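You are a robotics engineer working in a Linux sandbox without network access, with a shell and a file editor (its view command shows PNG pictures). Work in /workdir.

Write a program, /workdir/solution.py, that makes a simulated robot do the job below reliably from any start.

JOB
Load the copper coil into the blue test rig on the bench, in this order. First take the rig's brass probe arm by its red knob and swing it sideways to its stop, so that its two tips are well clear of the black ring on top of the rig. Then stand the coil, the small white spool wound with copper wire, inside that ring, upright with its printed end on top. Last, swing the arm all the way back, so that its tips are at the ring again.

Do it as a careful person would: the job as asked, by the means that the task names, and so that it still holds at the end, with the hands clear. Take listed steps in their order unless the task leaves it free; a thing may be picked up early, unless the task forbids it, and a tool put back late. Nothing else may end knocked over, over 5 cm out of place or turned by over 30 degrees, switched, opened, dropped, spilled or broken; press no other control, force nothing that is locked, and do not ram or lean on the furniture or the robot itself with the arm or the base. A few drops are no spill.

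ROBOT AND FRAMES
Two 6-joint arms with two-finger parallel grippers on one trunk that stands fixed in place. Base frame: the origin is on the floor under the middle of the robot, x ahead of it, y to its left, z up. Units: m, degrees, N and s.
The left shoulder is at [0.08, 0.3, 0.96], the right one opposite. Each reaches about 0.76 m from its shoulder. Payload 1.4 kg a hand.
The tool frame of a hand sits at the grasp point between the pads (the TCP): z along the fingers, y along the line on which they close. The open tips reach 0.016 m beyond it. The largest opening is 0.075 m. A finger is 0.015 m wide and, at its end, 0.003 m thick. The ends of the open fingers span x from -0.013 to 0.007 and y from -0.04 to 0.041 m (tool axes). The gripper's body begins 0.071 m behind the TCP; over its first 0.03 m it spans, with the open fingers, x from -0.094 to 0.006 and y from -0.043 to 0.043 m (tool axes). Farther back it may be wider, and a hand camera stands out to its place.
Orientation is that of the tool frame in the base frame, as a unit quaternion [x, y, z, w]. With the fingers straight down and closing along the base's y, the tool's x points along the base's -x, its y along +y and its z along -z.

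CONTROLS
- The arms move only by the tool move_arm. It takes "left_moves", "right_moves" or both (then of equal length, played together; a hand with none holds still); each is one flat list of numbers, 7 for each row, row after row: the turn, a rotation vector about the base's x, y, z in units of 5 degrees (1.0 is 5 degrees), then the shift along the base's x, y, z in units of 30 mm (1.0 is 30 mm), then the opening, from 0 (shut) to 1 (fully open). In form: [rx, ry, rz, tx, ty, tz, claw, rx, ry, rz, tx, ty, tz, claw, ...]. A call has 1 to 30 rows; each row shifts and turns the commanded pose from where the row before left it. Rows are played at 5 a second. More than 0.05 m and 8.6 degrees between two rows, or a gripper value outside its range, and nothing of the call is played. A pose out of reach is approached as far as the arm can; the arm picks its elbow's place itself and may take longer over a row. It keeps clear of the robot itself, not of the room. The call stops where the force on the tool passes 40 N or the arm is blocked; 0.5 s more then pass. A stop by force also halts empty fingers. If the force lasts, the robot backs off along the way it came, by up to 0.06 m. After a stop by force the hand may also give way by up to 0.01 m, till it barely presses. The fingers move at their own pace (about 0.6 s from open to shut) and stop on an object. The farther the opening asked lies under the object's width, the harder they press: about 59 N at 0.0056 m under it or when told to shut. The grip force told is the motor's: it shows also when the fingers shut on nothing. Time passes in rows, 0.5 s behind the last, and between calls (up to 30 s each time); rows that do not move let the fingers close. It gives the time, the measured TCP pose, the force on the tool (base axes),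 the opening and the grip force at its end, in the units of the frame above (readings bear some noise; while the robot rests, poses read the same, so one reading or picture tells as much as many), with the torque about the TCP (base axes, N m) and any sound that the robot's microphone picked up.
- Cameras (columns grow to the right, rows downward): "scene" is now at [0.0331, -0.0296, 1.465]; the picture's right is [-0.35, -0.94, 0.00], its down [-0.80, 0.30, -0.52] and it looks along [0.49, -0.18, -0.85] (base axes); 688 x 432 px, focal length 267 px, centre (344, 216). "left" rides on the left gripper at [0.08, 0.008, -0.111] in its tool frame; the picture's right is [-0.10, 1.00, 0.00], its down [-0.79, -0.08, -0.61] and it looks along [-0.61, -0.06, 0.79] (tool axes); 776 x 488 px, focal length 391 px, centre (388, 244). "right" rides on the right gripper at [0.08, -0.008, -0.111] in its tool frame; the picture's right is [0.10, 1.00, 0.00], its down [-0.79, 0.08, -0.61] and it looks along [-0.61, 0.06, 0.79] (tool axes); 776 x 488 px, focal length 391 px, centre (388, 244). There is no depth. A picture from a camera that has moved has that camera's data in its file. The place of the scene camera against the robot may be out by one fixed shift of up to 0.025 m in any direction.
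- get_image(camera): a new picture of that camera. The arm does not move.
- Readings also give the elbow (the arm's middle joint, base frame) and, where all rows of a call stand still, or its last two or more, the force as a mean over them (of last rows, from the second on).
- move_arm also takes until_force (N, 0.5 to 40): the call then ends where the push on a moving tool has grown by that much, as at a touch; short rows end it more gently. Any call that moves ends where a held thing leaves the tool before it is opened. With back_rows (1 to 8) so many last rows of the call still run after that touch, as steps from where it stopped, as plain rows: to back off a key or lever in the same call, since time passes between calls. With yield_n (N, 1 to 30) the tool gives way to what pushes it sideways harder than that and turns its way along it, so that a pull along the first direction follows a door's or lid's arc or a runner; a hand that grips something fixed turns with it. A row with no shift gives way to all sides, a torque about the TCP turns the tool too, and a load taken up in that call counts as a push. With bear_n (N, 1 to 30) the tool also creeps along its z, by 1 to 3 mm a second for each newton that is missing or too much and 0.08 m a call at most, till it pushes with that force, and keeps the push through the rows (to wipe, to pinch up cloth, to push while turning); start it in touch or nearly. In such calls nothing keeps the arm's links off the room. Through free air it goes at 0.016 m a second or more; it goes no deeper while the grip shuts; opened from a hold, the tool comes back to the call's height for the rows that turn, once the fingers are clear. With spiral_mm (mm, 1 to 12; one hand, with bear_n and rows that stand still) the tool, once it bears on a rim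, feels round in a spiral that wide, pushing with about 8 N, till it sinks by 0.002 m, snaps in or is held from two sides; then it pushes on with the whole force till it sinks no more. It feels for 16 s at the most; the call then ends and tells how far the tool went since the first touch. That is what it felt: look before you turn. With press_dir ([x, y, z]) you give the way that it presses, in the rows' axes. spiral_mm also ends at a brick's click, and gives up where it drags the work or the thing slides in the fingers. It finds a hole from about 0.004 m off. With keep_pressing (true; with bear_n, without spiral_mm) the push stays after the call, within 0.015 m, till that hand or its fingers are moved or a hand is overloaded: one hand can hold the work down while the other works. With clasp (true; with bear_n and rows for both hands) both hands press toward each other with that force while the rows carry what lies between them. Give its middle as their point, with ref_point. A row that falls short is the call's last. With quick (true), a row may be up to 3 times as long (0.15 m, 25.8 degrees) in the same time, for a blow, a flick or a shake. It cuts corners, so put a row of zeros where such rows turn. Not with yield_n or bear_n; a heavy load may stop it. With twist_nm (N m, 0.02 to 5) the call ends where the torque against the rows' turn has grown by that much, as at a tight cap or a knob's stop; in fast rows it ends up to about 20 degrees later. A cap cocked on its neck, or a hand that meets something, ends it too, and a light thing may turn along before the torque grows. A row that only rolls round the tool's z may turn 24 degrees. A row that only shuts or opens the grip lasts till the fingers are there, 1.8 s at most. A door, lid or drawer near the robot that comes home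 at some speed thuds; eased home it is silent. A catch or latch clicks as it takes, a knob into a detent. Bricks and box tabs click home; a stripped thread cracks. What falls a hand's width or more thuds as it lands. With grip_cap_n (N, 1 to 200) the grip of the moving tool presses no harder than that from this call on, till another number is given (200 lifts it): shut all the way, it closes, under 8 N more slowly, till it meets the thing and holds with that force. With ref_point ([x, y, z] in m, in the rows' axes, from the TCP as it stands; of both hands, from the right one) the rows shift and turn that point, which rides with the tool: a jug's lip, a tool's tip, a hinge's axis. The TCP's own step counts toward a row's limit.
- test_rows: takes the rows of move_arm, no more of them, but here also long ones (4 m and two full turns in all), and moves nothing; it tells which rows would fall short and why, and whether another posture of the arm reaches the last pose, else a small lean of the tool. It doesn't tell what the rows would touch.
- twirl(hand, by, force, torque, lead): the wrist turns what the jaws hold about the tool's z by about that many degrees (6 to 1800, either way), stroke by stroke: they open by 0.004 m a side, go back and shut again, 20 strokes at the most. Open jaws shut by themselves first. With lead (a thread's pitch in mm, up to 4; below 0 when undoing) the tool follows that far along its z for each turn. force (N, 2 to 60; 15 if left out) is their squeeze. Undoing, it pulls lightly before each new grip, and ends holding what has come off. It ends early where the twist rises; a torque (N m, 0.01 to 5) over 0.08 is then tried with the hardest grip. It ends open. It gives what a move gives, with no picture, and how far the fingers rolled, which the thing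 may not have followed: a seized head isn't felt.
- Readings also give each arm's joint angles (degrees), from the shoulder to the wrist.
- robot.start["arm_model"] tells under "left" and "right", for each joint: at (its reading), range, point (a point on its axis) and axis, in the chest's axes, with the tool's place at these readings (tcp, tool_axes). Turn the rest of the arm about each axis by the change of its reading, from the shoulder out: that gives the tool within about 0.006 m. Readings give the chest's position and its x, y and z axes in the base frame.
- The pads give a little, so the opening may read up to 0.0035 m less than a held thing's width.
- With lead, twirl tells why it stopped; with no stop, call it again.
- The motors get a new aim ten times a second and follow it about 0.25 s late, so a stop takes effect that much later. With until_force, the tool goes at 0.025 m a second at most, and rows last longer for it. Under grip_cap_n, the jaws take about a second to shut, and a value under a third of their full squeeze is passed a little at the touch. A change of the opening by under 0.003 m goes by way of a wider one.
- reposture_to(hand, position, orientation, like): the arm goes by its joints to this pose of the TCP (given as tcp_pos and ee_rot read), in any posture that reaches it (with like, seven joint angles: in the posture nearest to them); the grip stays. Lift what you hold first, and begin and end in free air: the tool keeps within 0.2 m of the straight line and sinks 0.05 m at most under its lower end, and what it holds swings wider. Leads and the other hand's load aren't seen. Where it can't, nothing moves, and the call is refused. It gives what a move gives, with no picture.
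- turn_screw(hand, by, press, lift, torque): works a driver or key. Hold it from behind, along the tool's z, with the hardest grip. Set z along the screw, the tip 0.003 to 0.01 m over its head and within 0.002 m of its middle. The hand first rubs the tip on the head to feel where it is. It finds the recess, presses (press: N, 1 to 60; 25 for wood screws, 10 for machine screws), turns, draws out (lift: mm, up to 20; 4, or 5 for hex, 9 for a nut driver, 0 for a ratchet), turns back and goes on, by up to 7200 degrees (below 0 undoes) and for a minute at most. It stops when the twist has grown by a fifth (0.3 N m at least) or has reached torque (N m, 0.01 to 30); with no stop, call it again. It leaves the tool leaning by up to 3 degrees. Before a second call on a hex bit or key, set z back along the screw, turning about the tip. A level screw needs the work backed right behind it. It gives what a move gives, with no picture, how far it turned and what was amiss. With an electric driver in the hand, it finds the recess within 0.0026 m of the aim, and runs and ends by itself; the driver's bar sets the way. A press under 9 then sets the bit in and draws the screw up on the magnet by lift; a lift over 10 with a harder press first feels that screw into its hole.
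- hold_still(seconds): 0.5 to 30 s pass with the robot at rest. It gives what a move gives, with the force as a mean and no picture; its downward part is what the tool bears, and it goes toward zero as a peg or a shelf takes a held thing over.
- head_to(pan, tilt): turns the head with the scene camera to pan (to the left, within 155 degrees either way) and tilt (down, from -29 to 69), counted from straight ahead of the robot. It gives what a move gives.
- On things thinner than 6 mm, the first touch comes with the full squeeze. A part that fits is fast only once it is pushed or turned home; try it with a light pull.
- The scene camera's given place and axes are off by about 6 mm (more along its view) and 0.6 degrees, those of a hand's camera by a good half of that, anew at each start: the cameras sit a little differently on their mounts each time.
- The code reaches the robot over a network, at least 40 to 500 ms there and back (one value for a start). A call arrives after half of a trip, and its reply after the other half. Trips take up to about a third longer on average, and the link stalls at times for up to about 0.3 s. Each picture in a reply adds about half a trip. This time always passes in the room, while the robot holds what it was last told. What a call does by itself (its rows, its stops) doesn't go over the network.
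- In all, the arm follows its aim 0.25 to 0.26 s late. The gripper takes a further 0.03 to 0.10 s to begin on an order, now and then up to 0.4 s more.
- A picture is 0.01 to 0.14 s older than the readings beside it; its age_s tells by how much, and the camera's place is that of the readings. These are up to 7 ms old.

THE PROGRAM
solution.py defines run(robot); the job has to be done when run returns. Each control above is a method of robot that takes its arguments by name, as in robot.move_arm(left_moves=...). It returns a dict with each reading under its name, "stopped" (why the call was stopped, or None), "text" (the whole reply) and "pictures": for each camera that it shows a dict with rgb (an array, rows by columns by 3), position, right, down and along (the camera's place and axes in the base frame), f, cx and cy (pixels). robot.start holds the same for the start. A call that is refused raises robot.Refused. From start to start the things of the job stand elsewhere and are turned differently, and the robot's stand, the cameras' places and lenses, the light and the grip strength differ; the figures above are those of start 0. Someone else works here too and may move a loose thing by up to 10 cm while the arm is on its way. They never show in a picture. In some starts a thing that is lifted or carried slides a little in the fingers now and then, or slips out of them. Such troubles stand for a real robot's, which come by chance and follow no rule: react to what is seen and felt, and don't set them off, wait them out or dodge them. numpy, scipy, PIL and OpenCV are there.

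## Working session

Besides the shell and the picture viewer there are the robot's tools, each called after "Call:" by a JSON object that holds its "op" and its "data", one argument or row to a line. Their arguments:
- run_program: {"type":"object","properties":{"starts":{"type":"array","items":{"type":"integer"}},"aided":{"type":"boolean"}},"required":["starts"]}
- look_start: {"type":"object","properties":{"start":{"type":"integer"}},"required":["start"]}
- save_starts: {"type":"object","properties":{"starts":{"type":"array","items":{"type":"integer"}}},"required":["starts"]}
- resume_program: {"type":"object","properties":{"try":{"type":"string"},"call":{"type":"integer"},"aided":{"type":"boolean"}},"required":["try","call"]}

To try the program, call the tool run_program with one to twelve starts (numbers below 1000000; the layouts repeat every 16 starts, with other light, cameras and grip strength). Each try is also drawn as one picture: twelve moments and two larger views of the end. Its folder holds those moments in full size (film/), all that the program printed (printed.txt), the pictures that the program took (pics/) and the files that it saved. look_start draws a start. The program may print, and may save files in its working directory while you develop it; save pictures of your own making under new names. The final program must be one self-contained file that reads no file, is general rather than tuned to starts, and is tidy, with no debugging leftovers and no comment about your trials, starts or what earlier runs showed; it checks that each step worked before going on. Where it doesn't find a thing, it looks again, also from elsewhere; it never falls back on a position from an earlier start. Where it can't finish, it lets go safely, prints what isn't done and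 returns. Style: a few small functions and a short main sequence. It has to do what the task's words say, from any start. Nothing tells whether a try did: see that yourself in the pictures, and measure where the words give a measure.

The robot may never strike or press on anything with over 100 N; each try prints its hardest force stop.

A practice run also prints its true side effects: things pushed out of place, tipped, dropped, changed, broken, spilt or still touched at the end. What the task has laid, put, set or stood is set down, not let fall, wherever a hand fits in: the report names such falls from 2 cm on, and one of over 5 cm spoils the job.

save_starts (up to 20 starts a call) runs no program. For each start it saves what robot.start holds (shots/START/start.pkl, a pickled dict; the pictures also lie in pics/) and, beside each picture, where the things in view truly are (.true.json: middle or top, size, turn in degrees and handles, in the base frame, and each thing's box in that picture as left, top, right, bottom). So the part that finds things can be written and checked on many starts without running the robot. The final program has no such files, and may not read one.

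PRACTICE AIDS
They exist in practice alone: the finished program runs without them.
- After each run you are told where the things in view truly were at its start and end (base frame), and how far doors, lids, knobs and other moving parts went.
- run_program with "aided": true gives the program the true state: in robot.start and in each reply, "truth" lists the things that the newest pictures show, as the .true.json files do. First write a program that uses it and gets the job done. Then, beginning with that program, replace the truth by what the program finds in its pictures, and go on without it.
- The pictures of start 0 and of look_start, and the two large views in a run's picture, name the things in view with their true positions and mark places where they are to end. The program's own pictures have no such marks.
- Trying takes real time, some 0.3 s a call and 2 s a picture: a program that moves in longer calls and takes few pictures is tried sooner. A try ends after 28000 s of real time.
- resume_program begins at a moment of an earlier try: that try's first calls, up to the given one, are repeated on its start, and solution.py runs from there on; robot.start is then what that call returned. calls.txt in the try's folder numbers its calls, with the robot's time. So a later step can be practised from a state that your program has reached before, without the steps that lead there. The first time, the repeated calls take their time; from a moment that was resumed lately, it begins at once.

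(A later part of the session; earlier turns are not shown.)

```bash
cd /workdir; ls; ls dev runs; cat dev/core.py
```

```text
dev
pics
runs
shots
solution.py
start0
dev:
common.py
core.py
data.py
e1.py
e2.py
kin.py
mont.py
t1.py
t2.py
t3.py
t4.py
t5.py
t6.py
vis.py
wrap.py

runs:
002_start0
003_start0
004_start0
005_start0
"""Load the copper coil into the test rig: swing the probe arm clear, stand the coil in the ring, swing it back.

The scene camera finds things roughly. The hand cameras then fit each thing's outline and guide the last
centimetres, since the arms' readings are off by some millimetres and degrees. Units: m, degrees, N.
"""
import cv2
import numpy as np
from scipy.spatial import ConvexHull
from scipy.spatial.transform import Rotation

UP = np.array([0.0, 0.0, 1.0])

# Sizes of the bench, the rig and the coil.
BENCH_Z, RIG_Z, BAR_Z, KNOB_Z = 0.86, 0.935, 0.968, 0.978
RING_INNER, RING_OUTER, RING_HEIGHT = 0.046, 0.058, 0.012
KNOB_HALF, KNOB_TO_PIVOT, ARM_TRAVEL = np.array([0.01, 0.01, 0.012]), 0.1, 60.0
COIL_RADIUS, COIL_HALF, FLANGE, WINDING = 0.028, 0.014, 0.003, 0.0215

# The end of one open finger, in tool axes.
FINGER = np.array([[6, 37.5, 14], [6, 39.5, 13.5], [-5, 37.5, 15], [-27, 37.5, -9], [6, 44, -13]]) / 1000
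MAX_OPENING = 0.075
CELL = 0.002


class Trouble(Exception):
    """A step did not work out."""


# ---------------------------------------------------------------- geometry

def ahead(yaw):
    return np.array([np.cos(np.radians(yaw)), np.sin(np.radians(yaw)), 0.0])


def bearing(vector):
    return np.degrees(np.arctan2(vector[1], vector[0]))


def attitude(yaw, lean):
    """A hand that closes level, faces toward yaw and leans its fingers forward from straight down."""
    return Rotation.from_euler("ZY", [yaw, 180 - lean], degrees=True)


def drum(radius, low, high):
    return np.array([radius * ahead(yaw) + z * UP for z in (low, high) for yaw in np.arange(0, 360, 7.5)])


def bevelled_block(half, bevel):
    signs = np.array([[x, y, z] for x in (-1, 1) for y in (-1, 1) for z in (-1, 1)])
    return np.vstack([signs * (half - bevel * (1 - axis)) for axis in np.eye(3)])


# ---------------------------------------------------------------- pictures

def project(pic, points):
    seen = (points - pic["position"]) @ np.array([pic["right"], pic["down"], pic["along"]]).T
    pixels = pic["f"] * seen[..., :2] / np.maximum(seen[..., 2:], 1e-3) + [pic["cx"] - 0.5, pic["cy"] - 0.5]
    return pixels.astype(np.float32)


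def sample(image, pixels):
    return cv2.remap(image, pixels, None, cv2.INTER_LINEAR)


def ramp(x, low, high):
    return np.clip((x - low) / (high - low), 0, 1)


def with_colours(pic, grey):
    """Add a map from 0 to 1 for each colour of the job; grey is how a neutral surface looks in this picture."""
    rgb = cv2.GaussianBlur((pic["rgb"] * (grey.mean() / grey) / 255).astype(np.float32), (0, 0), 0.7)
    r, g, b = cv2.split(rgb)
    hue, saturation, value = cv2.split(cv2.cvtColor(rgb, cv2.COLOR_RGB2HSV))
    scale = value + 0.1
    blue = ramp((b - r) / scale, 0.08, 0.22)
    light = ramp(value / np.percentile(value, 90), 0.25, 0.42)
    return dict(pic, blue=blue, value=value, black=(1 - blue) * (1 - light),
                white=(1 - blue) * light * ramp(saturation, 0.45, 0.25),
                red=ramp((r - g - 1.7 * np.maximum(g - b, 0)) / scale, 0.1, 0.45),
                brass=ramp((g - b) / scale, 0.1, 0.3) * ramp(hue, 70, 60),
                copper=ramp(np.abs(hue - 19), 17, 11) * ramp((r - b) / scale, 0.15, 0.45))


def outline(pic, solid, count=60):
    """Evenly spaced points on the outline of a convex solid, and their outward normals in the picture."""
    pixels = project(pic, solid)
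    start = ConvexHull(pixels).vertices
    end = np.roll(start, -1)
    edges = pixels[end] - pixels[start]
    lengths = np.linalg.norm(edges, axis=1)
    at = np.interp(np.linspace(0, lengths.sum(), count, endpoint=False),
                   np.r_[0, lengths.cumsum()], np.arange(len(start) + 1))
    i, part = at.astype(int), (at % 1)[:, None]
    normals = (edges / lengths[:, None])[i, ::-1] * np.float32([1, -1])
    return solid[start[i]] * (1 - part) + solid[end[i]] * part, normals


def tilts(poses):
    return Rotation.from_rotvec(poses[..., 3:] @ np.eye(3)[:2])


def match(pic, parts, poses, gap):
    """How well each pose (x, y, z and two tilts) puts the parts' outlines between their inner and outer colours."""
    first, turns, score = tilts(poses[0]), tilts(poses).as_matrix().transpose(0, 2, 1), 0
    for solid, inside, outside in parts:
        points, normals = outline(pic, first.apply(solid) + poses[0, :3])
        pixels = project(pic, first.inv().apply(points - poses[0, :3]) @ turns + poses[:, None, :3])
        inner = sample(cv2.GaussianBlur(inside, (0, 0), gap / 2), pixels - gap * normals)
        outer = sample(cv2.GaussianBlur(outside, (0, 0), gap / 2), pixels + gap * normals)
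        score += (inner * outer).mean(axis=1) / len(parts)
    return score


def fit(pic, parts, guess, spread, tilt, least, name):
    """The place and tilt of a thing near guess, by a random search that narrows round its best poses."""
    rng = np.random.default_rng(0)
    poses = rng.normal(np.r_[guess, 0, 0], [spread] * 3 + [np.radians(tilt)] * 2, (8000, 5))
    poses[0] = np.r_[guess, 0, 0]
    for gap in np.geomspace(9, 1.5, 14).tolist():
        score = match(pic, parts, poses, gap)
        best = poses[np.argsort(-score)[:40]]
        ray = best[0, :3] - pic["position"]
        noise = rng.normal(0, 0.6 * gap / pic["f"], (800, 6))
        steps = np.c_[noise[:, :3] * np.linalg.norm(ray) + 4 * noise[:, 5:] * ray, 0.7 * tilt * noise[:, 3:5]]
        poses = np.vstack([best, np.tile(best, (20, 1)) + steps])
    if score.max() < least:
        raise Trouble(f"the hand camera does not see the {name}")
    pose = best[:10].mean(axis=0)
    return pose[:3], tilts(pose)


def see_knob(pic, guess, yaw, spread):
    knob = Rotation.from_euler("z", yaw, degrees=True).apply(bevelled_block(KNOB_HALF, 0.003))
    return fit(pic, [(knob, pic["red"], 1 - pic["red"])], guess, spread, 0.5, 0.3, "knob")[0]


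def see_coil(pic, guess, spread):
    inner, white, copper = COIL_HALF - FLANGE, pic["white"], pic["copper"]
    parts = [(drum(COIL_RADIUS, inner, COIL_HALF), white, 1 - white),
             (drum(COIL_RADIUS, -COIL_HALF, -inner), white, 1 - white),
             (drum(WINDING, -inner, inner), copper, 1 - copper)]
    return fit(pic, parts, guess, spread, 3, 0.22, "coil")


def see_ring(pic, guess, spread):
    black, blue = pic["black"], pic["blue"]
    parts = [(drum(RING_OUTER, 0, RING_HEIGHT), black, blue),
             (drum(RING_INNER, RING_HEIGHT, RING_HEIGHT), blue, black),
             (drum(RING_INNER, 0, 0), blue, black)]
    return fit(pic, parts, guess, spread, 3, 0.05, "ring")


# ---------------------------------------------------------------- the scene camera

def plan_view(pic, image, z):
    """A grid of places on the level z, and the image as seen there from straight above."""
    x, y = np.meshgrid(np.arange(0.15, 0.85, CELL), np.arange(-0.6, 0.6, CELL), indexing="ij")
    places = np.dstack([x, y, np.full_like(x, z)])
    return places, sample(image, project(pic, places))


def band(view, inner, outer):
    """The mean of a plan view between two radii round each place."""
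    steps = np.arange(-40, 41) * CELL
    radius = np.hypot(steps, steps[:, None])
    kernel = ((radius >= inner) & (radius <= outer)).astype(np.float32)
    return cv2.filter2D(view, -1, kernel / kernel.sum())


def within(places, centre, radius):
    return np.linalg.norm((places - centre)[..., :2], axis=-1) < radius


def peak(places, score, least, name):
    if score.max() < least:
        raise Trouble(f"the scene camera does not see the {name}")
    return places.reshape(-1, 3)[score.argmax()]


def find_ring(pic):
    """The middle of the ring's floor: a dark band with blue inside and outside."""
    places, light = plan_view(pic, np.log(pic["value"] + 0.06), RIG_Z + 0.005)
    _, blue = plan_view(pic, pic["blue"], RIG_Z + 0.005)
    contrast = np.minimum(band(light, 0.03, 0.038), band(light, 0.066, 0.072)) - band(light, 0.047, 0.056)
    return peak(places, contrast * band(blue, 0.066, 0.072), 0.3, "ring") - 0.005 * UP


def find_arm(pic, ring):
    """The red knob, and the yaw of the brass bar from the knob toward the tips."""
    places, red = plan_view(pic, pic["red"], KNOB_Z)
    _, brass = plan_view(pic, pic["brass"], KNOB_Z)
    score = band(red, 0, 0.012) * (band(brass, 0.02, 0.04) > 0.02) * within(places, ring, 0.25)
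    knob = peak(places, score, 0.4, "knob")
    places, brass = plan_view(pic, pic["brass"], BAR_Z)
    bar = places[(brass > 0.5) & within(places, knob, 0.24) & within(places, ring, 0.2)]
    if len(bar) < 100:
        raise Trouble("the scene camera does not see the probe arm")
    line = cv2.fitLine(bar[:, :2].astype(np.float32), cv2.DIST_WELSCH, 0.01, 1e-4, 1e-4).ravel()[:2]
    return knob, bearing(line * np.sign(line @ (bar.mean(axis=0) - knob)[:2]))


def find_coil(pic, ring):
    """The middle of the coil, on the bench or on the rig: a white disc with copper beneath."""
    bright = pic["white"] * ramp(pic["value"] / np.median(pic["value"]), 1.2, 1.6)
    levels = []
    for floor in (BENCH_Z, RIG_Z):
        places, white = plan_view(pic, bright, floor + 2 * COIL_HALF)
        _, copper = plan_view(pic, pic["copper"], floor + 2 * COIL_HALF)
        on_rig = (np.abs(places - ring)[..., :2] < [0.12, 0.125]).all(axis=2)
        score = (band(white, 0.008, 0.026) - band(white, 0.032, 0.046)) * ramp(band(copper, 0, 0.045), 0, 0.01)
        levels.append((places, score * (on_rig == (floor == RIG_Z)) * within(places, ring, 0.45)))
    places, scores = map(np.array, zip(*levels))
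    return peak(places, scores, 0.4, "coil") - COIL_HALF * UP


class Scene:
    """The head camera. shift is what a hand camera has shown its places to be off by."""

    def __init__(self, robot):
        self.robot, self.shift = robot, np.zeros(3)

    def survey(self, find):
        """The ring and what find makes of the picture; the head turns elsewhere until both are seen."""
        for pan, tilt in ((0, 52), (15, 45), (-15, 60)):
            self.robot.head_to(pan=pan, tilt=tilt)
            pic = self.robot.get_image(camera="scene")["pictures"]["scene"]
            rgb = pic["rgb"].reshape(-1, 3)
            pic = with_colours(dict(pic, position=pic["position"] + self.shift),
                               np.median(rgb[rgb.min(axis=1) > np.percentile(rgb.min(axis=1), 80)], axis=0))
            try:
                ring = find_ring(pic)
                return ring, find(pic, ring)
            except Trouble as trouble:
                failure = trouble
        raise failure


# ---------------------------------------------------------------- the hands

class Hand:
    def __init__(self, robot, side):
        self.robot, self.side, self.reading = robot, side, robot.start
        self.opening, self.camera_shift = 1.0, np.zeros(3)
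        self.shoulder = np.add(robot.start["chest position"], robot.start["arm_model"][side]["point"][0])

    @property
    def position(self):
        return np.array(self.reading[self.side + "_tcp_pos"])

    @property
    def rotation(self):
        return Rotation.from_quat(self.reading[self.side + "_ee_rot"])

    @property
    def width(self):
        return self.reading[self.side + "_grip_width"]

    def reach_to(self, place):
        return np.linalg.norm((place - self.shoulder)[:2])

    def play(self, turn, shift, count, **options):
        """Turn (a rotation vector) and shift the hand in so many even rows."""
        row = [*(np.divide(turn, 5 * count)), *(np.divide(shift, 0.03 * count)), self.opening]
        self.reading = self.robot.move_arm(**{self.side + "_moves": [float(x) for x in row] * count}, **options)
        if self.reading["stopped"]:
            raise Trouble(f"the {self.side} hand was stopped: {self.reading['stopped']}")

    def move(self, place, rotation=None, step=0.03, tolerance=0.012):
        """Go straight to a pose, and make up for what the soft joints leave over."""
        rotation = rotation or self.rotation
        for _ in range(4):
            shift, turn = place - self.position, (rotation * self.rotation.inv()).as_rotvec(degrees=True)
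            count = np.ceil(max(np.linalg.norm(shift) / step, np.linalg.norm(turn) / (200 * step), 1))
            self.play(turn, shift, int(min(count, 30)))
            if np.linalg.norm(place - self.position) < tolerance:
                return
        if np.linalg.norm(place - self.position) > tolerance + 0.006:
            raise Trouble(f"the {self.side} hand does not get to its place")

    def grip(self, opening, force=30):
        self.opening = opening / MAX_OPENING
        self.play(np.zeros(3), np.zeros(3), 2, grip_cap_n=force)

    def look(self):
        pic = self.robot.get_image(camera=self.side)["pictures"][self.side]
        gripper_grey = np.median(pic["rgb"][-38:-8, 300:480], axis=(0, 1))
        return with_colours(dict(pic, position=pic["position"] - self.rotation.apply(self.camera_shift)), gripper_grey)

    def park(self):
        """Rise clear of the bench, then wait beside it with open fingers, out of the scene camera's view."""
        lean = np.degrees(np.arccos(np.clip(-self.rotation.apply(UP)[2], -1, 1)))
        rise = max(1.03 - self.position[2], 0) * UP
        if lean < 15:
            self.move(self.position + rise, attitude(0, 15))
        elif rise.any():
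            self.move(self.position + rise - 0.3 * rise[2] * ahead(bearing(self.rotation.apply(UP))), tolerance=0.02)
        self.opening = 1.0
        self.move(np.array([0.33, 1.2 * self.shoulder[1], 1.12]), attitude(0, 50), tolerance=0.02)

    def calibrate(self):
        """Find where the camera sits on this hand, from its picture of the open fingers."""
        pic = self.look()
        wall = ramp(pic["value"] / np.percentile(pic["value"], 90), 0.3, 0.6)
        parts = [(self.rotation.apply(FINGER * [1, sign, 1]), 1 - wall, wall) for sign in (-1, 1)]
        seen, _ = fit(pic, parts, self.position, 0.004, 0.2, 0.2, "fingers")
        self.camera_shift += self.rotation.inv().apply(seen - self.position)


# ---------------------------------------------------------------- the probe arm

def take_knob(hand, scene, knob, yaw):
    rotation = attitude(yaw, 45)
    hand.move(knob - 0.04 * ahead(yaw) + 0.065 * UP, rotation)
    seen = see_knob(hand.look(), knob, yaw, 0.018)
    hand.move(seen - 0.01 * ahead(yaw) + 0.038 * UP, rotation, tolerance=0.004)
    for _ in range(3):
        seen = see_knob(hand.look(), seen, yaw, 0.006)
        if np.linalg.norm(seen - hand.position) < 0.004:
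            break
        hand.move(seen, rotation, step=0.012, tolerance=0.0025)
    hand.grip(0, force=15)
    if abs(hand.width - 2 * KNOB_HALF[1]) > 0.004:
        raise Trouble("the fingers missed the knob")
    scene.shift += (hand.position - knob) * [1, 1, 0]


def swing_arm(hand, scene, goal):
    """Swing the probe arm by its knob against the stop at which its bar points toward the yaw goal."""
    _, (knob, yaw) = scene.survey(find_arm)
    try:
        take_knob(hand, scene, knob, yaw)
        turn = goal - yaw
        hand.play(turn * UP, np.zeros(3), int(abs(turn) / 3) + 1, ref_point=(KNOB_TO_PIVOT * ahead(yaw)).tolist())
        before, onward = hand.position, ahead(goal - 90 * np.sign(turn))
        hand.play(np.zeros(3), 0.012 * onward, 4)
        at_stop = (hand.position - before) @ onward < 0.008
    finally:
        hand.grip(MAX_OPENING)
        hand.park()
    _, (_, yaw) = scene.survey(find_arm)
    if not at_stop or abs(goal - yaw) > 4:
        raise Trouble("the probe arm is not at its stop")


# ---------------------------------------------------------------- the coil

def pick_coil(hand, coil, yaw, lean):
    """Grip the coil deep from above, looking again before each move in case it has been shifted."""
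    rotation, grasp = attitude(yaw, lean), 0.007 * UP - 0.003 * ahead(yaw)
    view = coil - 0.03 * ahead(yaw) + 0.11 * UP
    hand.move(view + 0.04 * UP, attitude(yaw, 30))
    hand.move(view, attitude(yaw, 25))
    coil, _ = see_coil(hand.look(), coil, 0.015)
    hand.move(coil - 0.025 * ahead(yaw) + 0.06 * UP, rotation, tolerance=0.005)
    coil, _ = see_coil(hand.look(), coil, 0.01)
    hand.move(coil + grasp + 0.035 * UP, rotation, step=0.015, tolerance=0.003)
    for _ in range(3):
        coil, _ = see_coil(hand.look(), coil, 0.006)
        if np.linalg.norm(coil + grasp - hand.position) < 0.004:
            break
        hand.move(coil + grasp, rotation, step=0.012, tolerance=0.0025)
    hand.grip(0, force=35)
    if abs(hand.width - 2 * COIL_RADIUS) > 0.004:
        raise Trouble("the fingers missed the coil")


def held_coil(hand, pic):
    if abs(hand.width - 2 * COIL_RADIUS) > 0.006:
        raise Trouble("the coil has left the fingers")
    return see_coil(pic, hand.position - 0.007 * UP, 0.006)[0]


def place_coil(hand, ring, yaw, lean):
    """Carry the held coil in over the rig's front, line it up with the ring and set it down."""
    rotation, level = attitude(yaw, lean), (RIG_Z + 0.06) * UP
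    hand.move(hand.position * [1, 1, 0] + level - 0.015 * ahead(0), step=0.02)
    hand.move(ring * [1, 1, 0] + level - 0.16 * ahead(min(yaw, 0)), rotation, step=0.025)
    hand.move(ring * [1, 1, 0] + level - 0.06 * ahead(yaw), rotation, step=0.02)
    for height, spread in ((0.025, 0.012), (-0.002, 0.006)):
        pic = hand.look()
        coil = held_coil(hand, pic)
        ring, tilt = see_ring(pic, ring, spread)
        goal = ring + tilt.apply((COIL_HALF + height) * UP)
        hand.move(hand.position + goal - coil, rotation, step=0.01, tolerance=0.003)
    hand.grip(0.07)


def load_coil(hands, scene, rig_yaw):
    ring, coil = scene.survey(find_coil)
    hand = min(hands, key=lambda h: max(h.reach_to(ring), h.reach_to(coil) + 0.05) - 0.01 * (h.side == "left"))
    lean = max(48, 50 + 200 * (hand.reach_to(ring) - 0.618))
    try:
        pick_coil(hand, coil, rig_yaw, lean)
        place_coil(hand, ring, np.clip(bearing(ring - hand.shoulder), rig_yaw - 30, rig_yaw + 15), lean)
    finally:
        hand.grip(0.07)
        hand.park()
    ring, coil = scene.survey(find_coil)
    if np.linalg.norm(coil - ring - COIL_HALF * UP) > 0.016:
        raise Trouble("the coil is not in the ring")


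# ---------------------------------------------------------------- the job

def attempt(step, *arguments, tries=4):
    for left in reversed(range(tries)):
        try:
            return step(*arguments)
        except Trouble as trouble:
            if not left:
                raise
            print(f"Trying again: {trouble}.")


def run(robot):
    hands = _, right = Hand(robot, "left"), Hand(robot, "right")
    scene = Scene(robot)
    for hand in hands:
        hand.park()
        hand.calibrate()
    ring, (knob, shut) = scene.survey(find_arm)
    clear = shut - ARM_TRAVEL * np.sign(np.cross(ahead(shut), ring - knob)[2])
    attempt(swing_arm, right, scene, clear)
    attempt(load_coil, hands, scene, clear)
    attempt(swing_arm, right, scene, shut)
```

```bash
cd /workdir; cat dev/wrap.py; cat dev/data.py; cat dev/t6.py; cat dev/mont.py; cat dev/vis.py
```

```text
# ================= development logging only =================
import pickle as _pk, traceback as _tb, builtins as _bi
_L=open('dev.txt','w'); _FITS=[]; _T={}
def _log(*a): _bi.print(*a,file=_L); _L.flush()
def print(*a): _log('PRINT',*a); _bi.print(*a)
def _r(v,k=1000): return np.round(np.array(v)*k).astype(int).tolist()
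def _tr():
    c=_T.get('inductor coil'); a=_T.get('driver test rig contact arm')
    return (f" | coil {_r(c['centre'])} tilt {c.get('tilt')}" if c else '')+(f" arm {a['now']}" if a else '')
class _R:
    def __init__(s,r): s.r=r; s.start=r.start; s.Refused=r.Refused; s.n=0
    def __getattr__(s,name):
        def call(**k):
            out=getattr(s.r,name)(**k); s.n+=1
            for t in out.get('truth',[]): _T[t['name']]=t
            if name=='move_arm':
                h='left' if 'left_moves' in k else 'right'; R=Rotation.from_quat(out[h+'_ee_rot']); z=R.apply([0,0,1]); y=R.apply([0,1,0])
                ex=[l for l in out['text'].split('\n') if not l.startswith(('time','left_','right_','chest','head pan')) and 'joints allow' not in l]
                _log(f"{s.n} t={out['time']} {h[0]} n={len(k[h+'_moves'])//7} p={_r(out[h+'_tcp_pos'])} yaw={np.degrees(np.arctan2(-y[0],y[1])):.0f} lean={np.degrees(np.arccos(min(1,-z[2]))):.0f} F={_r(out[h+'_ft_force'],1)} w={out[h+'_grip_width']}"+_tr(),*ex)
            _T['n']=s.n
            return out
        return call
_fit=fit; _match=match; _S=[0]
def match(*a):
    s=_match(*a); _S[0]=s.max(); return s
def fit(pic,parts,guess,spread,tilt,least,name,*a,**k):
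    c,R=_fit(pic,parts,guess,spread,tilt,-1,name,*a,**k)
    _log(f"   FIT {name} #{len(_FITS)} at={_r(c)} d={_r(c-guess)} tilt={_r(R.as_rotvec(degrees=True)[:2],1)} score={_S[0]:.2f}"+_tr())
    _FITS.append(dict(name=name,pic={k:pic[k] for k in('position','right','down','along','f','cx','cy')},jpg=cv2.imencode('.png',pic['rgb'])[1],solids=[p[0] for p in parts],guess=guess,spread=spread,c=c,rv=R.as_rotvec(),score=_S[0],call=_T.get('n'),truth=dict(_T)))
    if _S[0]<least: raise Trouble(f"the hand camera does not see the {name}")
    return c,R
_peak=peak
def peak(places,score,least,name):
    p=places.reshape(-1,3)[score.argmax()]; sec=np.where(within(places,p,.06),-9,score).max()
    _log(f"   PEAK {name} at={_r(p)} score={score.max():.2f} second={sec:.2f}"+_tr())
    return _peak(places,score,least,name)
_fa=find_arm
def find_arm(*a):
    o=_fa(*a); _log(f"   ARMYAW {o[1]:.1f}"); return o
_run=run
def run(robot):
    try: _run(_R(robot))
    except Exception: _log(_tb.format_exc()); raise
    finally: _pk.dump(_FITS,open('fits.pkl','wb'))
import pickle, json, numpy as np, glob, os
from PIL import Image
def start(s):
    d=pickle.load(open(f'/workdir/shots/{s}/start.pkl','rb')); T={}
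    for c in ['scene','left','right']:
        for t in json.load(open(f'/workdir/shots/{s}/pics/000_{c}.true.json'))['things']: T[t['name']]=t
    return d,T
def load(f):
    j=json.load(open(f[:-4]+'.json')); p={k:(np.array(v) if isinstance(v,list) else v) for k,v in j.items()}
    p['rgb']=np.array(Image.open(f).convert('RGB')); return p
import sys; sys.path.insert(0,'/workdir/dev')
from data import *; import core; from core import *
_p=core.peak
def pk(places,score,least,name):
    p=places.reshape(-1,3)[score.argmax()]; sec=np.where(within(places,p,.06),-9,score).max(); print(f'{name} {score.max():.2f}/{sec:.2f}',end=' '); return p
core.peak=pk
class R:
    def __init__(s,p): s.p=p
    def head_to(s,**k): pass
    def get_image(s,camera): return {'pictures':{camera:s.p}}
for s in range(16):
    d,T=start(s); sc=Scene(R(d['pictures']['scene']))
    ring,((k,y),c)=sc.survey(lambda p,r:(find_arm(p,r),find_coil(p,r)))
    e=lambda a,b:((a-b)*1000).round()
    print(s,e(ring,T['driver test rig cradle']['top']),e(k,T['driver test rig contact arm']['handles'][0]),round(y,1),e(c,T['inductor coil']['centre']))
sc=Scene(R(load('runs/005_start0/pics/085_scene.png'))); print(sc.survey(lambda p,r:(find_arm(p,r),find_coil(p,r))))
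import sys
from PIL import Image, ImageDraw
def mont(files,out,cols=2,scale=1.0,flip=True):
    w,h=int(776*scale),int(488*scale); rows=(len(files)+cols-1)//cols
    W=Image.new('RGB',(w*cols,h*rows))
    for i,f in enumerate(files):
        im=Image.open(f).convert('RGB')
        if flip and ('left' in f.split('/')[-1] or 'right' in f.split('/')[-1]): im=im.rotate(180)
        im=im.resize((int(im.width*scale),int(im.height*scale)),Image.LANCZOS)
        ImageDraw.Draw(im).text((3,3),f[-32:],fill=(255,255,0))
        W.paste(im,((i%cols)*w,(i//cols)*h))
    W.save(out)
if __name__=='__main__':
    mont(sys.argv[4:],sys.argv[1],int(sys.argv[2]),float(sys.argv[3]))
import cv2, numpy as np
from scipy.spatial import ConvexHull
from scipy.spatial.transform import Rotation
UP=np.array([0,0,1.])
def project(pic, points):
    d = (points - pic["position"]) @ np.array([pic["right"], pic["down"], pic["along"]]).T
    return (pic["f"] * d[..., :2] / np.maximum(d[..., 2:], 1e-3) + [pic["cx"] - 0.5, pic["cy"] - 0.5]).astype(np.float32)
def drum(radius, low, high):
    a = np.linspace(0, 2 * np.pi, 48, endpoint=False)
    return np.array([[radius * np.cos(t), radius * np.sin(t), z] for z in (low, high) for t in a])
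def block(half, bevel):
    signs = np.array([[x, y, z] for x in (-1, 1) for y in (-1, 1) for z in (-1, 1)])
    return np.vstack([signs * (np.array(half) - bevel * (1 - e)) for e in np.eye(3)])
def ramp(x, low, high):
    return np.clip((x - low) / (high - low), 0, 1)
def colours(rgb, grey):
    rgb = cv2.GaussianBlur((rgb * (np.mean(grey) / grey) / 255).astype(np.float32), (0, 0), 0.7)
    hue, sat, value = cv2.split(cv2.cvtColor(rgb, cv2.COLOR_RGB2HSV))
    def tint(middle, width):
        return ramp(np.abs((hue - middle + 180) % 360 - 180), width + 4, width - 4) * ramp(sat, 0.35, 0.6) * ramp(sat * value, 0.04, 0.2)
    blue = ramp((rgb[..., 2] - rgb[..., 0]) / (value + 0.1), 0.08, 0.22)
    plain = (1 - blue) * ramp(sat, 0.45, 0.25)
    light = ramp(value / np.median(value), 0.4, 0.8)
    return dict(red=tint(0, 10), copper=tint(21, 12), brass=tint(45, 12), blue=blue, white=plain * light, black=(1 - blue) * (1 - light), light=light)
def outline(pic, solid, n=60):
    uv = project(pic, solid)
    a = ConvexHull(uv).vertices
    b = np.roll(a, -1)
    edge = uv[b] - uv[a]
    length = np.linalg.norm(edge, axis=1)
    at = np.interp(np.linspace(0, length.sum(), n, endpoint=False), np.r_[0, length.cumsum()], np.arange(len(a) + 1))
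    i, part = at.astype(int), (at % 1)[:, None]
    return solid[a[i]] * (1 - part) + solid[b[i]] * part, (edge / length[:, None])[i, ::-1] * np.float32([1, -1])
def sample(image, uv):
    return cv2.remap(image, uv, None, cv2.INTER_LINEAR)
def fit(pic, parts, guess, spread, tilt=0.05, seed=0):
    rng = np.random.default_rng(seed)
    poses = rng.normal(np.r_[guess, 0, 0], [spread] * 3 + [tilt] * 2, (8000, 5))
    best = np.r_[guess, 0, 0]
    for gap in np.geomspace(9, 1.5, 14).tolist():
        turns = Rotation.from_rotvec(np.c_[poses[:, 3:], np.zeros(len(poses))]).as_matrix()
        now = Rotation.from_rotvec(np.r_[best[3:], 0])
        score = 0
        for solid, inside, outside in parts:
            points, normals = outline(pic, now.apply(solid) + best[:3])
            uv = project(pic, now.inv().apply(points - best[:3]) @ turns.transpose(0, 2, 1) + poses[:, None, :3])
            inner, outer = (sample(cv2.GaussianBlur(image, (0, 0), gap / 2), uv + step * normals) for image, step in ((inside, -gap), (outside, gap)))
            score = score + (inner * outer).mean(axis=1) / len(parts)
        elite = poses[np.argsort(-score)[:40]]
        best = elite[0]
        ray = best[:3] - pic["position"]
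        noise = rng.normal(0, 0.6 * gap / pic["f"], (800, 6))
        steps = np.c_[noise[:, :3] * np.linalg.norm(ray) + 4 * noise[:, 5:] * ray, 40 * tilt * noise[:, 3:5]]
        poses = np.vstack([elite, np.tile(elite, (20, 1)) + steps])
    best = elite[:10].mean(axis=0)
    return best[:3], Rotation.from_rotvec(np.r_[best[3:], 0]), float(score.max())
def draw(pic,parts,c,R,im=None):
    im=pic['rgb'].copy() if im is None else im
    for solid,*_ in parts:
        p,n=outline(pic,R.apply(solid)+c,90)
        for u,v in project(pic,p):
            if 0<=u<im.shape[1]-1 and 0<=v<im.shape[0]-1: im[int(round(v)),int(round(u))]=(0,255,0)
    return im
def crop(pic,im,c,half,scale=2):
    u,v=project(pic,c).round().astype(int).clip(-100,850); P=700
    im=np.pad(im,((P,P),(P,P),(0,0)))[v+P-half[1]:v+P+half[1],u+P-half[0]:u+P+half[0]]
    return cv2.resize(im[::-1,::-1],None,fx=scale,fy=scale,interpolation=cv2.INTER_NEAREST)
def col(pic):
    return colours(pic['rgb'],np.median(pic['rgb'][450:480,300:480],axis=(0,1)))
def coil_parts(c,rc=0.0215,fl=0.003):
    return [(drum(.028,.014-fl,.014),c['white'],1-c['white']),(drum(.028,-.014,-.014+fl),c['white'],1-c['white']),(drum(rc,-.014+fl,.014-fl),c['copper'],1-c['copper'])]
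def ring_parts(c,ro=.058,ri=.046,h=.012):
    return [(drum(ro,0,h),c['black'],c['blue']),(drum(ri,h,h),c['blue'],c['black']),(drum(ri,0,0),c['blue'],c['black'])]
def knob_parts(c,yaw,half=(.01,.01,.012),bevel=.003):
    return [(Rotation.from_euler('z',yaw,degrees=True).apply(block(half,bevel)),c['red'],1-c['red'])]
```

Call:
{"op": "run_program", "data": {
  "starts": [0],
  "aided": true
}}

```text
start 0: the program crashed; ended at 110 s after 95 calls; force stops 0; side effects: none; picture: runs/006_start0/film.png
truly, at the start (base frame, m): driver test rig contact arm middle [0.527, -0.15, 0.969], turned to 60.0 degrees (shut 0.0, open 60.0); inductor coil middle [0.366, 0.086, 0.874], turned 83.0 degrees; driver test rig cradle top [0.55, 0.0, 0.935], turned -90.0 degrees; coil winder crank middle [0.34, -0.515, 0.956], turned to 0.0 degrees (shut 0.0, open 360.0); capacitor middle [0.33, 0.26, 0.874], turned -90.0 degrees; capacitor middle [0.33, 0.355, 0.872], turned -90.0 degrees; coil winder reset button middle [0.371, -0.435, 0.89], slid to -0.0 (shut 0.0, open 0.004); coil winder chuck middle [0.435, -0.49, 0.995], turned to 0.0 degrees (shut 0.0, open 360.0); power resistor middle [0.33, 0.45, 0.867], turned -90.0 degrees; component meter power switch middle [0.508, 0.322, 0.895], turned to -25.0 degrees (shut -25.0, open 25.0); woofer middle [0.39, -0.26, 0.895], turned -90.0 degrees; sleeved lead middle [0.33, 0.609, 0.865], turned -90.0 degrees; sleeved lead middle [0.37, 0.609, 0.865], turned -90.0 degrees; coil winder supply spool middle [0.6, -0.49, 0.943], turned to 0.0 degrees (shut 0.0, open 360.0); driver test rig sweep button middle [0.421, -0.07, 0.893], slid to -0.0 (shut 0.0, open 0.004); crossover drawer middle [0.454, -0.66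, 0.73], slid to 0.0 (shut 0.0, open 0.38)
truly, at the end (base frame, m): driver test rig contact arm middle [0.504, -0.11, 0.969], turned to -0.0 degrees (shut 0.0, open 60.0); inductor coil middle [0.378, 0.188, 0.874], turned 93.0 degrees; driver test rig cradle top [0.55, 0.0, 0.935], turned -90.0 degrees; coil winder chuck middle [0.435, -0.49, 0.995], turned to 0.0 degrees (shut 0.0, open 360.0); coil winder crank middle [0.34, -0.515, 0.956], turned to 0.0 degrees (shut 0.0, open 360.0); coil winder reset button middle [0.371, -0.435, 0.89], slid to -0.0 (shut 0.0, open 0.004); woofer middle [0.39, -0.26, 0.895], turned -90.0 degrees; capacitor middle [0.33, 0.355, 0.872], turned -90.0 degrees; capacitor middle [0.33, 0.26, 0.874], turned -90.0 degrees; power resistor middle [0.33, 0.45, 0.867], turned -90.0 degrees; component meter range dial middle [0.51, 0.38, 0.9], turned to 0.0 degrees (shut 0.0, open 120.0); component meter power switch middle [0.508, 0.322, 0.895], turned to -25.0 degrees (shut -25.0, open 25.0); coil winder supply spool middle [0.6, -0.49, 0.943], turned to 0.0 degrees (shut 0.0, open 360.0); woofer middle [0.59, -0.26, 0.895], turned -90.0 degrees; driver test rig power switch middle [0.418, -0.11, 0.888], turned to -25.0 degrees (shut -25.0, open 25.0); sleeved lead middle [0.33, 0.609, 0.865], turned -90.0 degrees
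truly, parts that move: driver test rig contact arm turns from 0 (shut) to 60 (open) degrees: 60 at the start, -0 to 60 on the way, -0 at the end; coil winder crank turns from 0 (shut) to 360 (open) degrees: 0 at the start, 0 to 0 on the way, 0 at the end; coil winder reset button slides from 0 (shut) to 4 (open) mm: -0 at the start, -0 to -0 on the way, -0 at the end; coil winder chuck turns from 0 (shut) to 360 (open) degrees: 0 at the start, 0 to 0 on the way, 0 at the end; component meter power switch turns from -25 (shut) to 25 (open) degrees: -25 at the start, -25 to -25 on the way, -25 at the end; coil winder supply spool turns from 0 (shut) to 360 (open) degrees: 0 at the start, 0 to 0 on the way, 0 at the end; driver test rig sweep button slides from 0 (shut) to 4 (open) mm: -0 at the start, -0 to -0 on the way, -0 at the end; crossover drawer slides from 0 (shut) to 380 (open) mm: 0 at the start, 0 to 0 on the way, 0 at the end
Trying again: the hand camera does not see the coil.
Trying again: the fingers missed the coil.
Trying again: the fingers missed the coil.
Traceback (most recent call last):
  File "solution.py", line 469, in run
    try: _run(_R(robot))
         ~~~~^^^^^^^^^^^
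  File "solution.py", line 424, in run
    attempt(load_coil, hands, scene, clear)
    ~~~~~~~^^^^^^^^^^^^^^^^^^^^^^^^^^^^^^^^
  File "solution.py", line 408, in attempt
    return step(*arguments)
  File "solution.py", line 393, in load_coil
    pick_coil(hand, coil, rig_yaw, lean)
    ~~~~~~~~~^^^^^^^^^^^^^^^^^^^^^^^^^^^
  File "solution.py", line 364, in pick_coil
    raise Trouble("the fingers missed the coil")
<run_path>.Trouble: the fingers missed the coil
```

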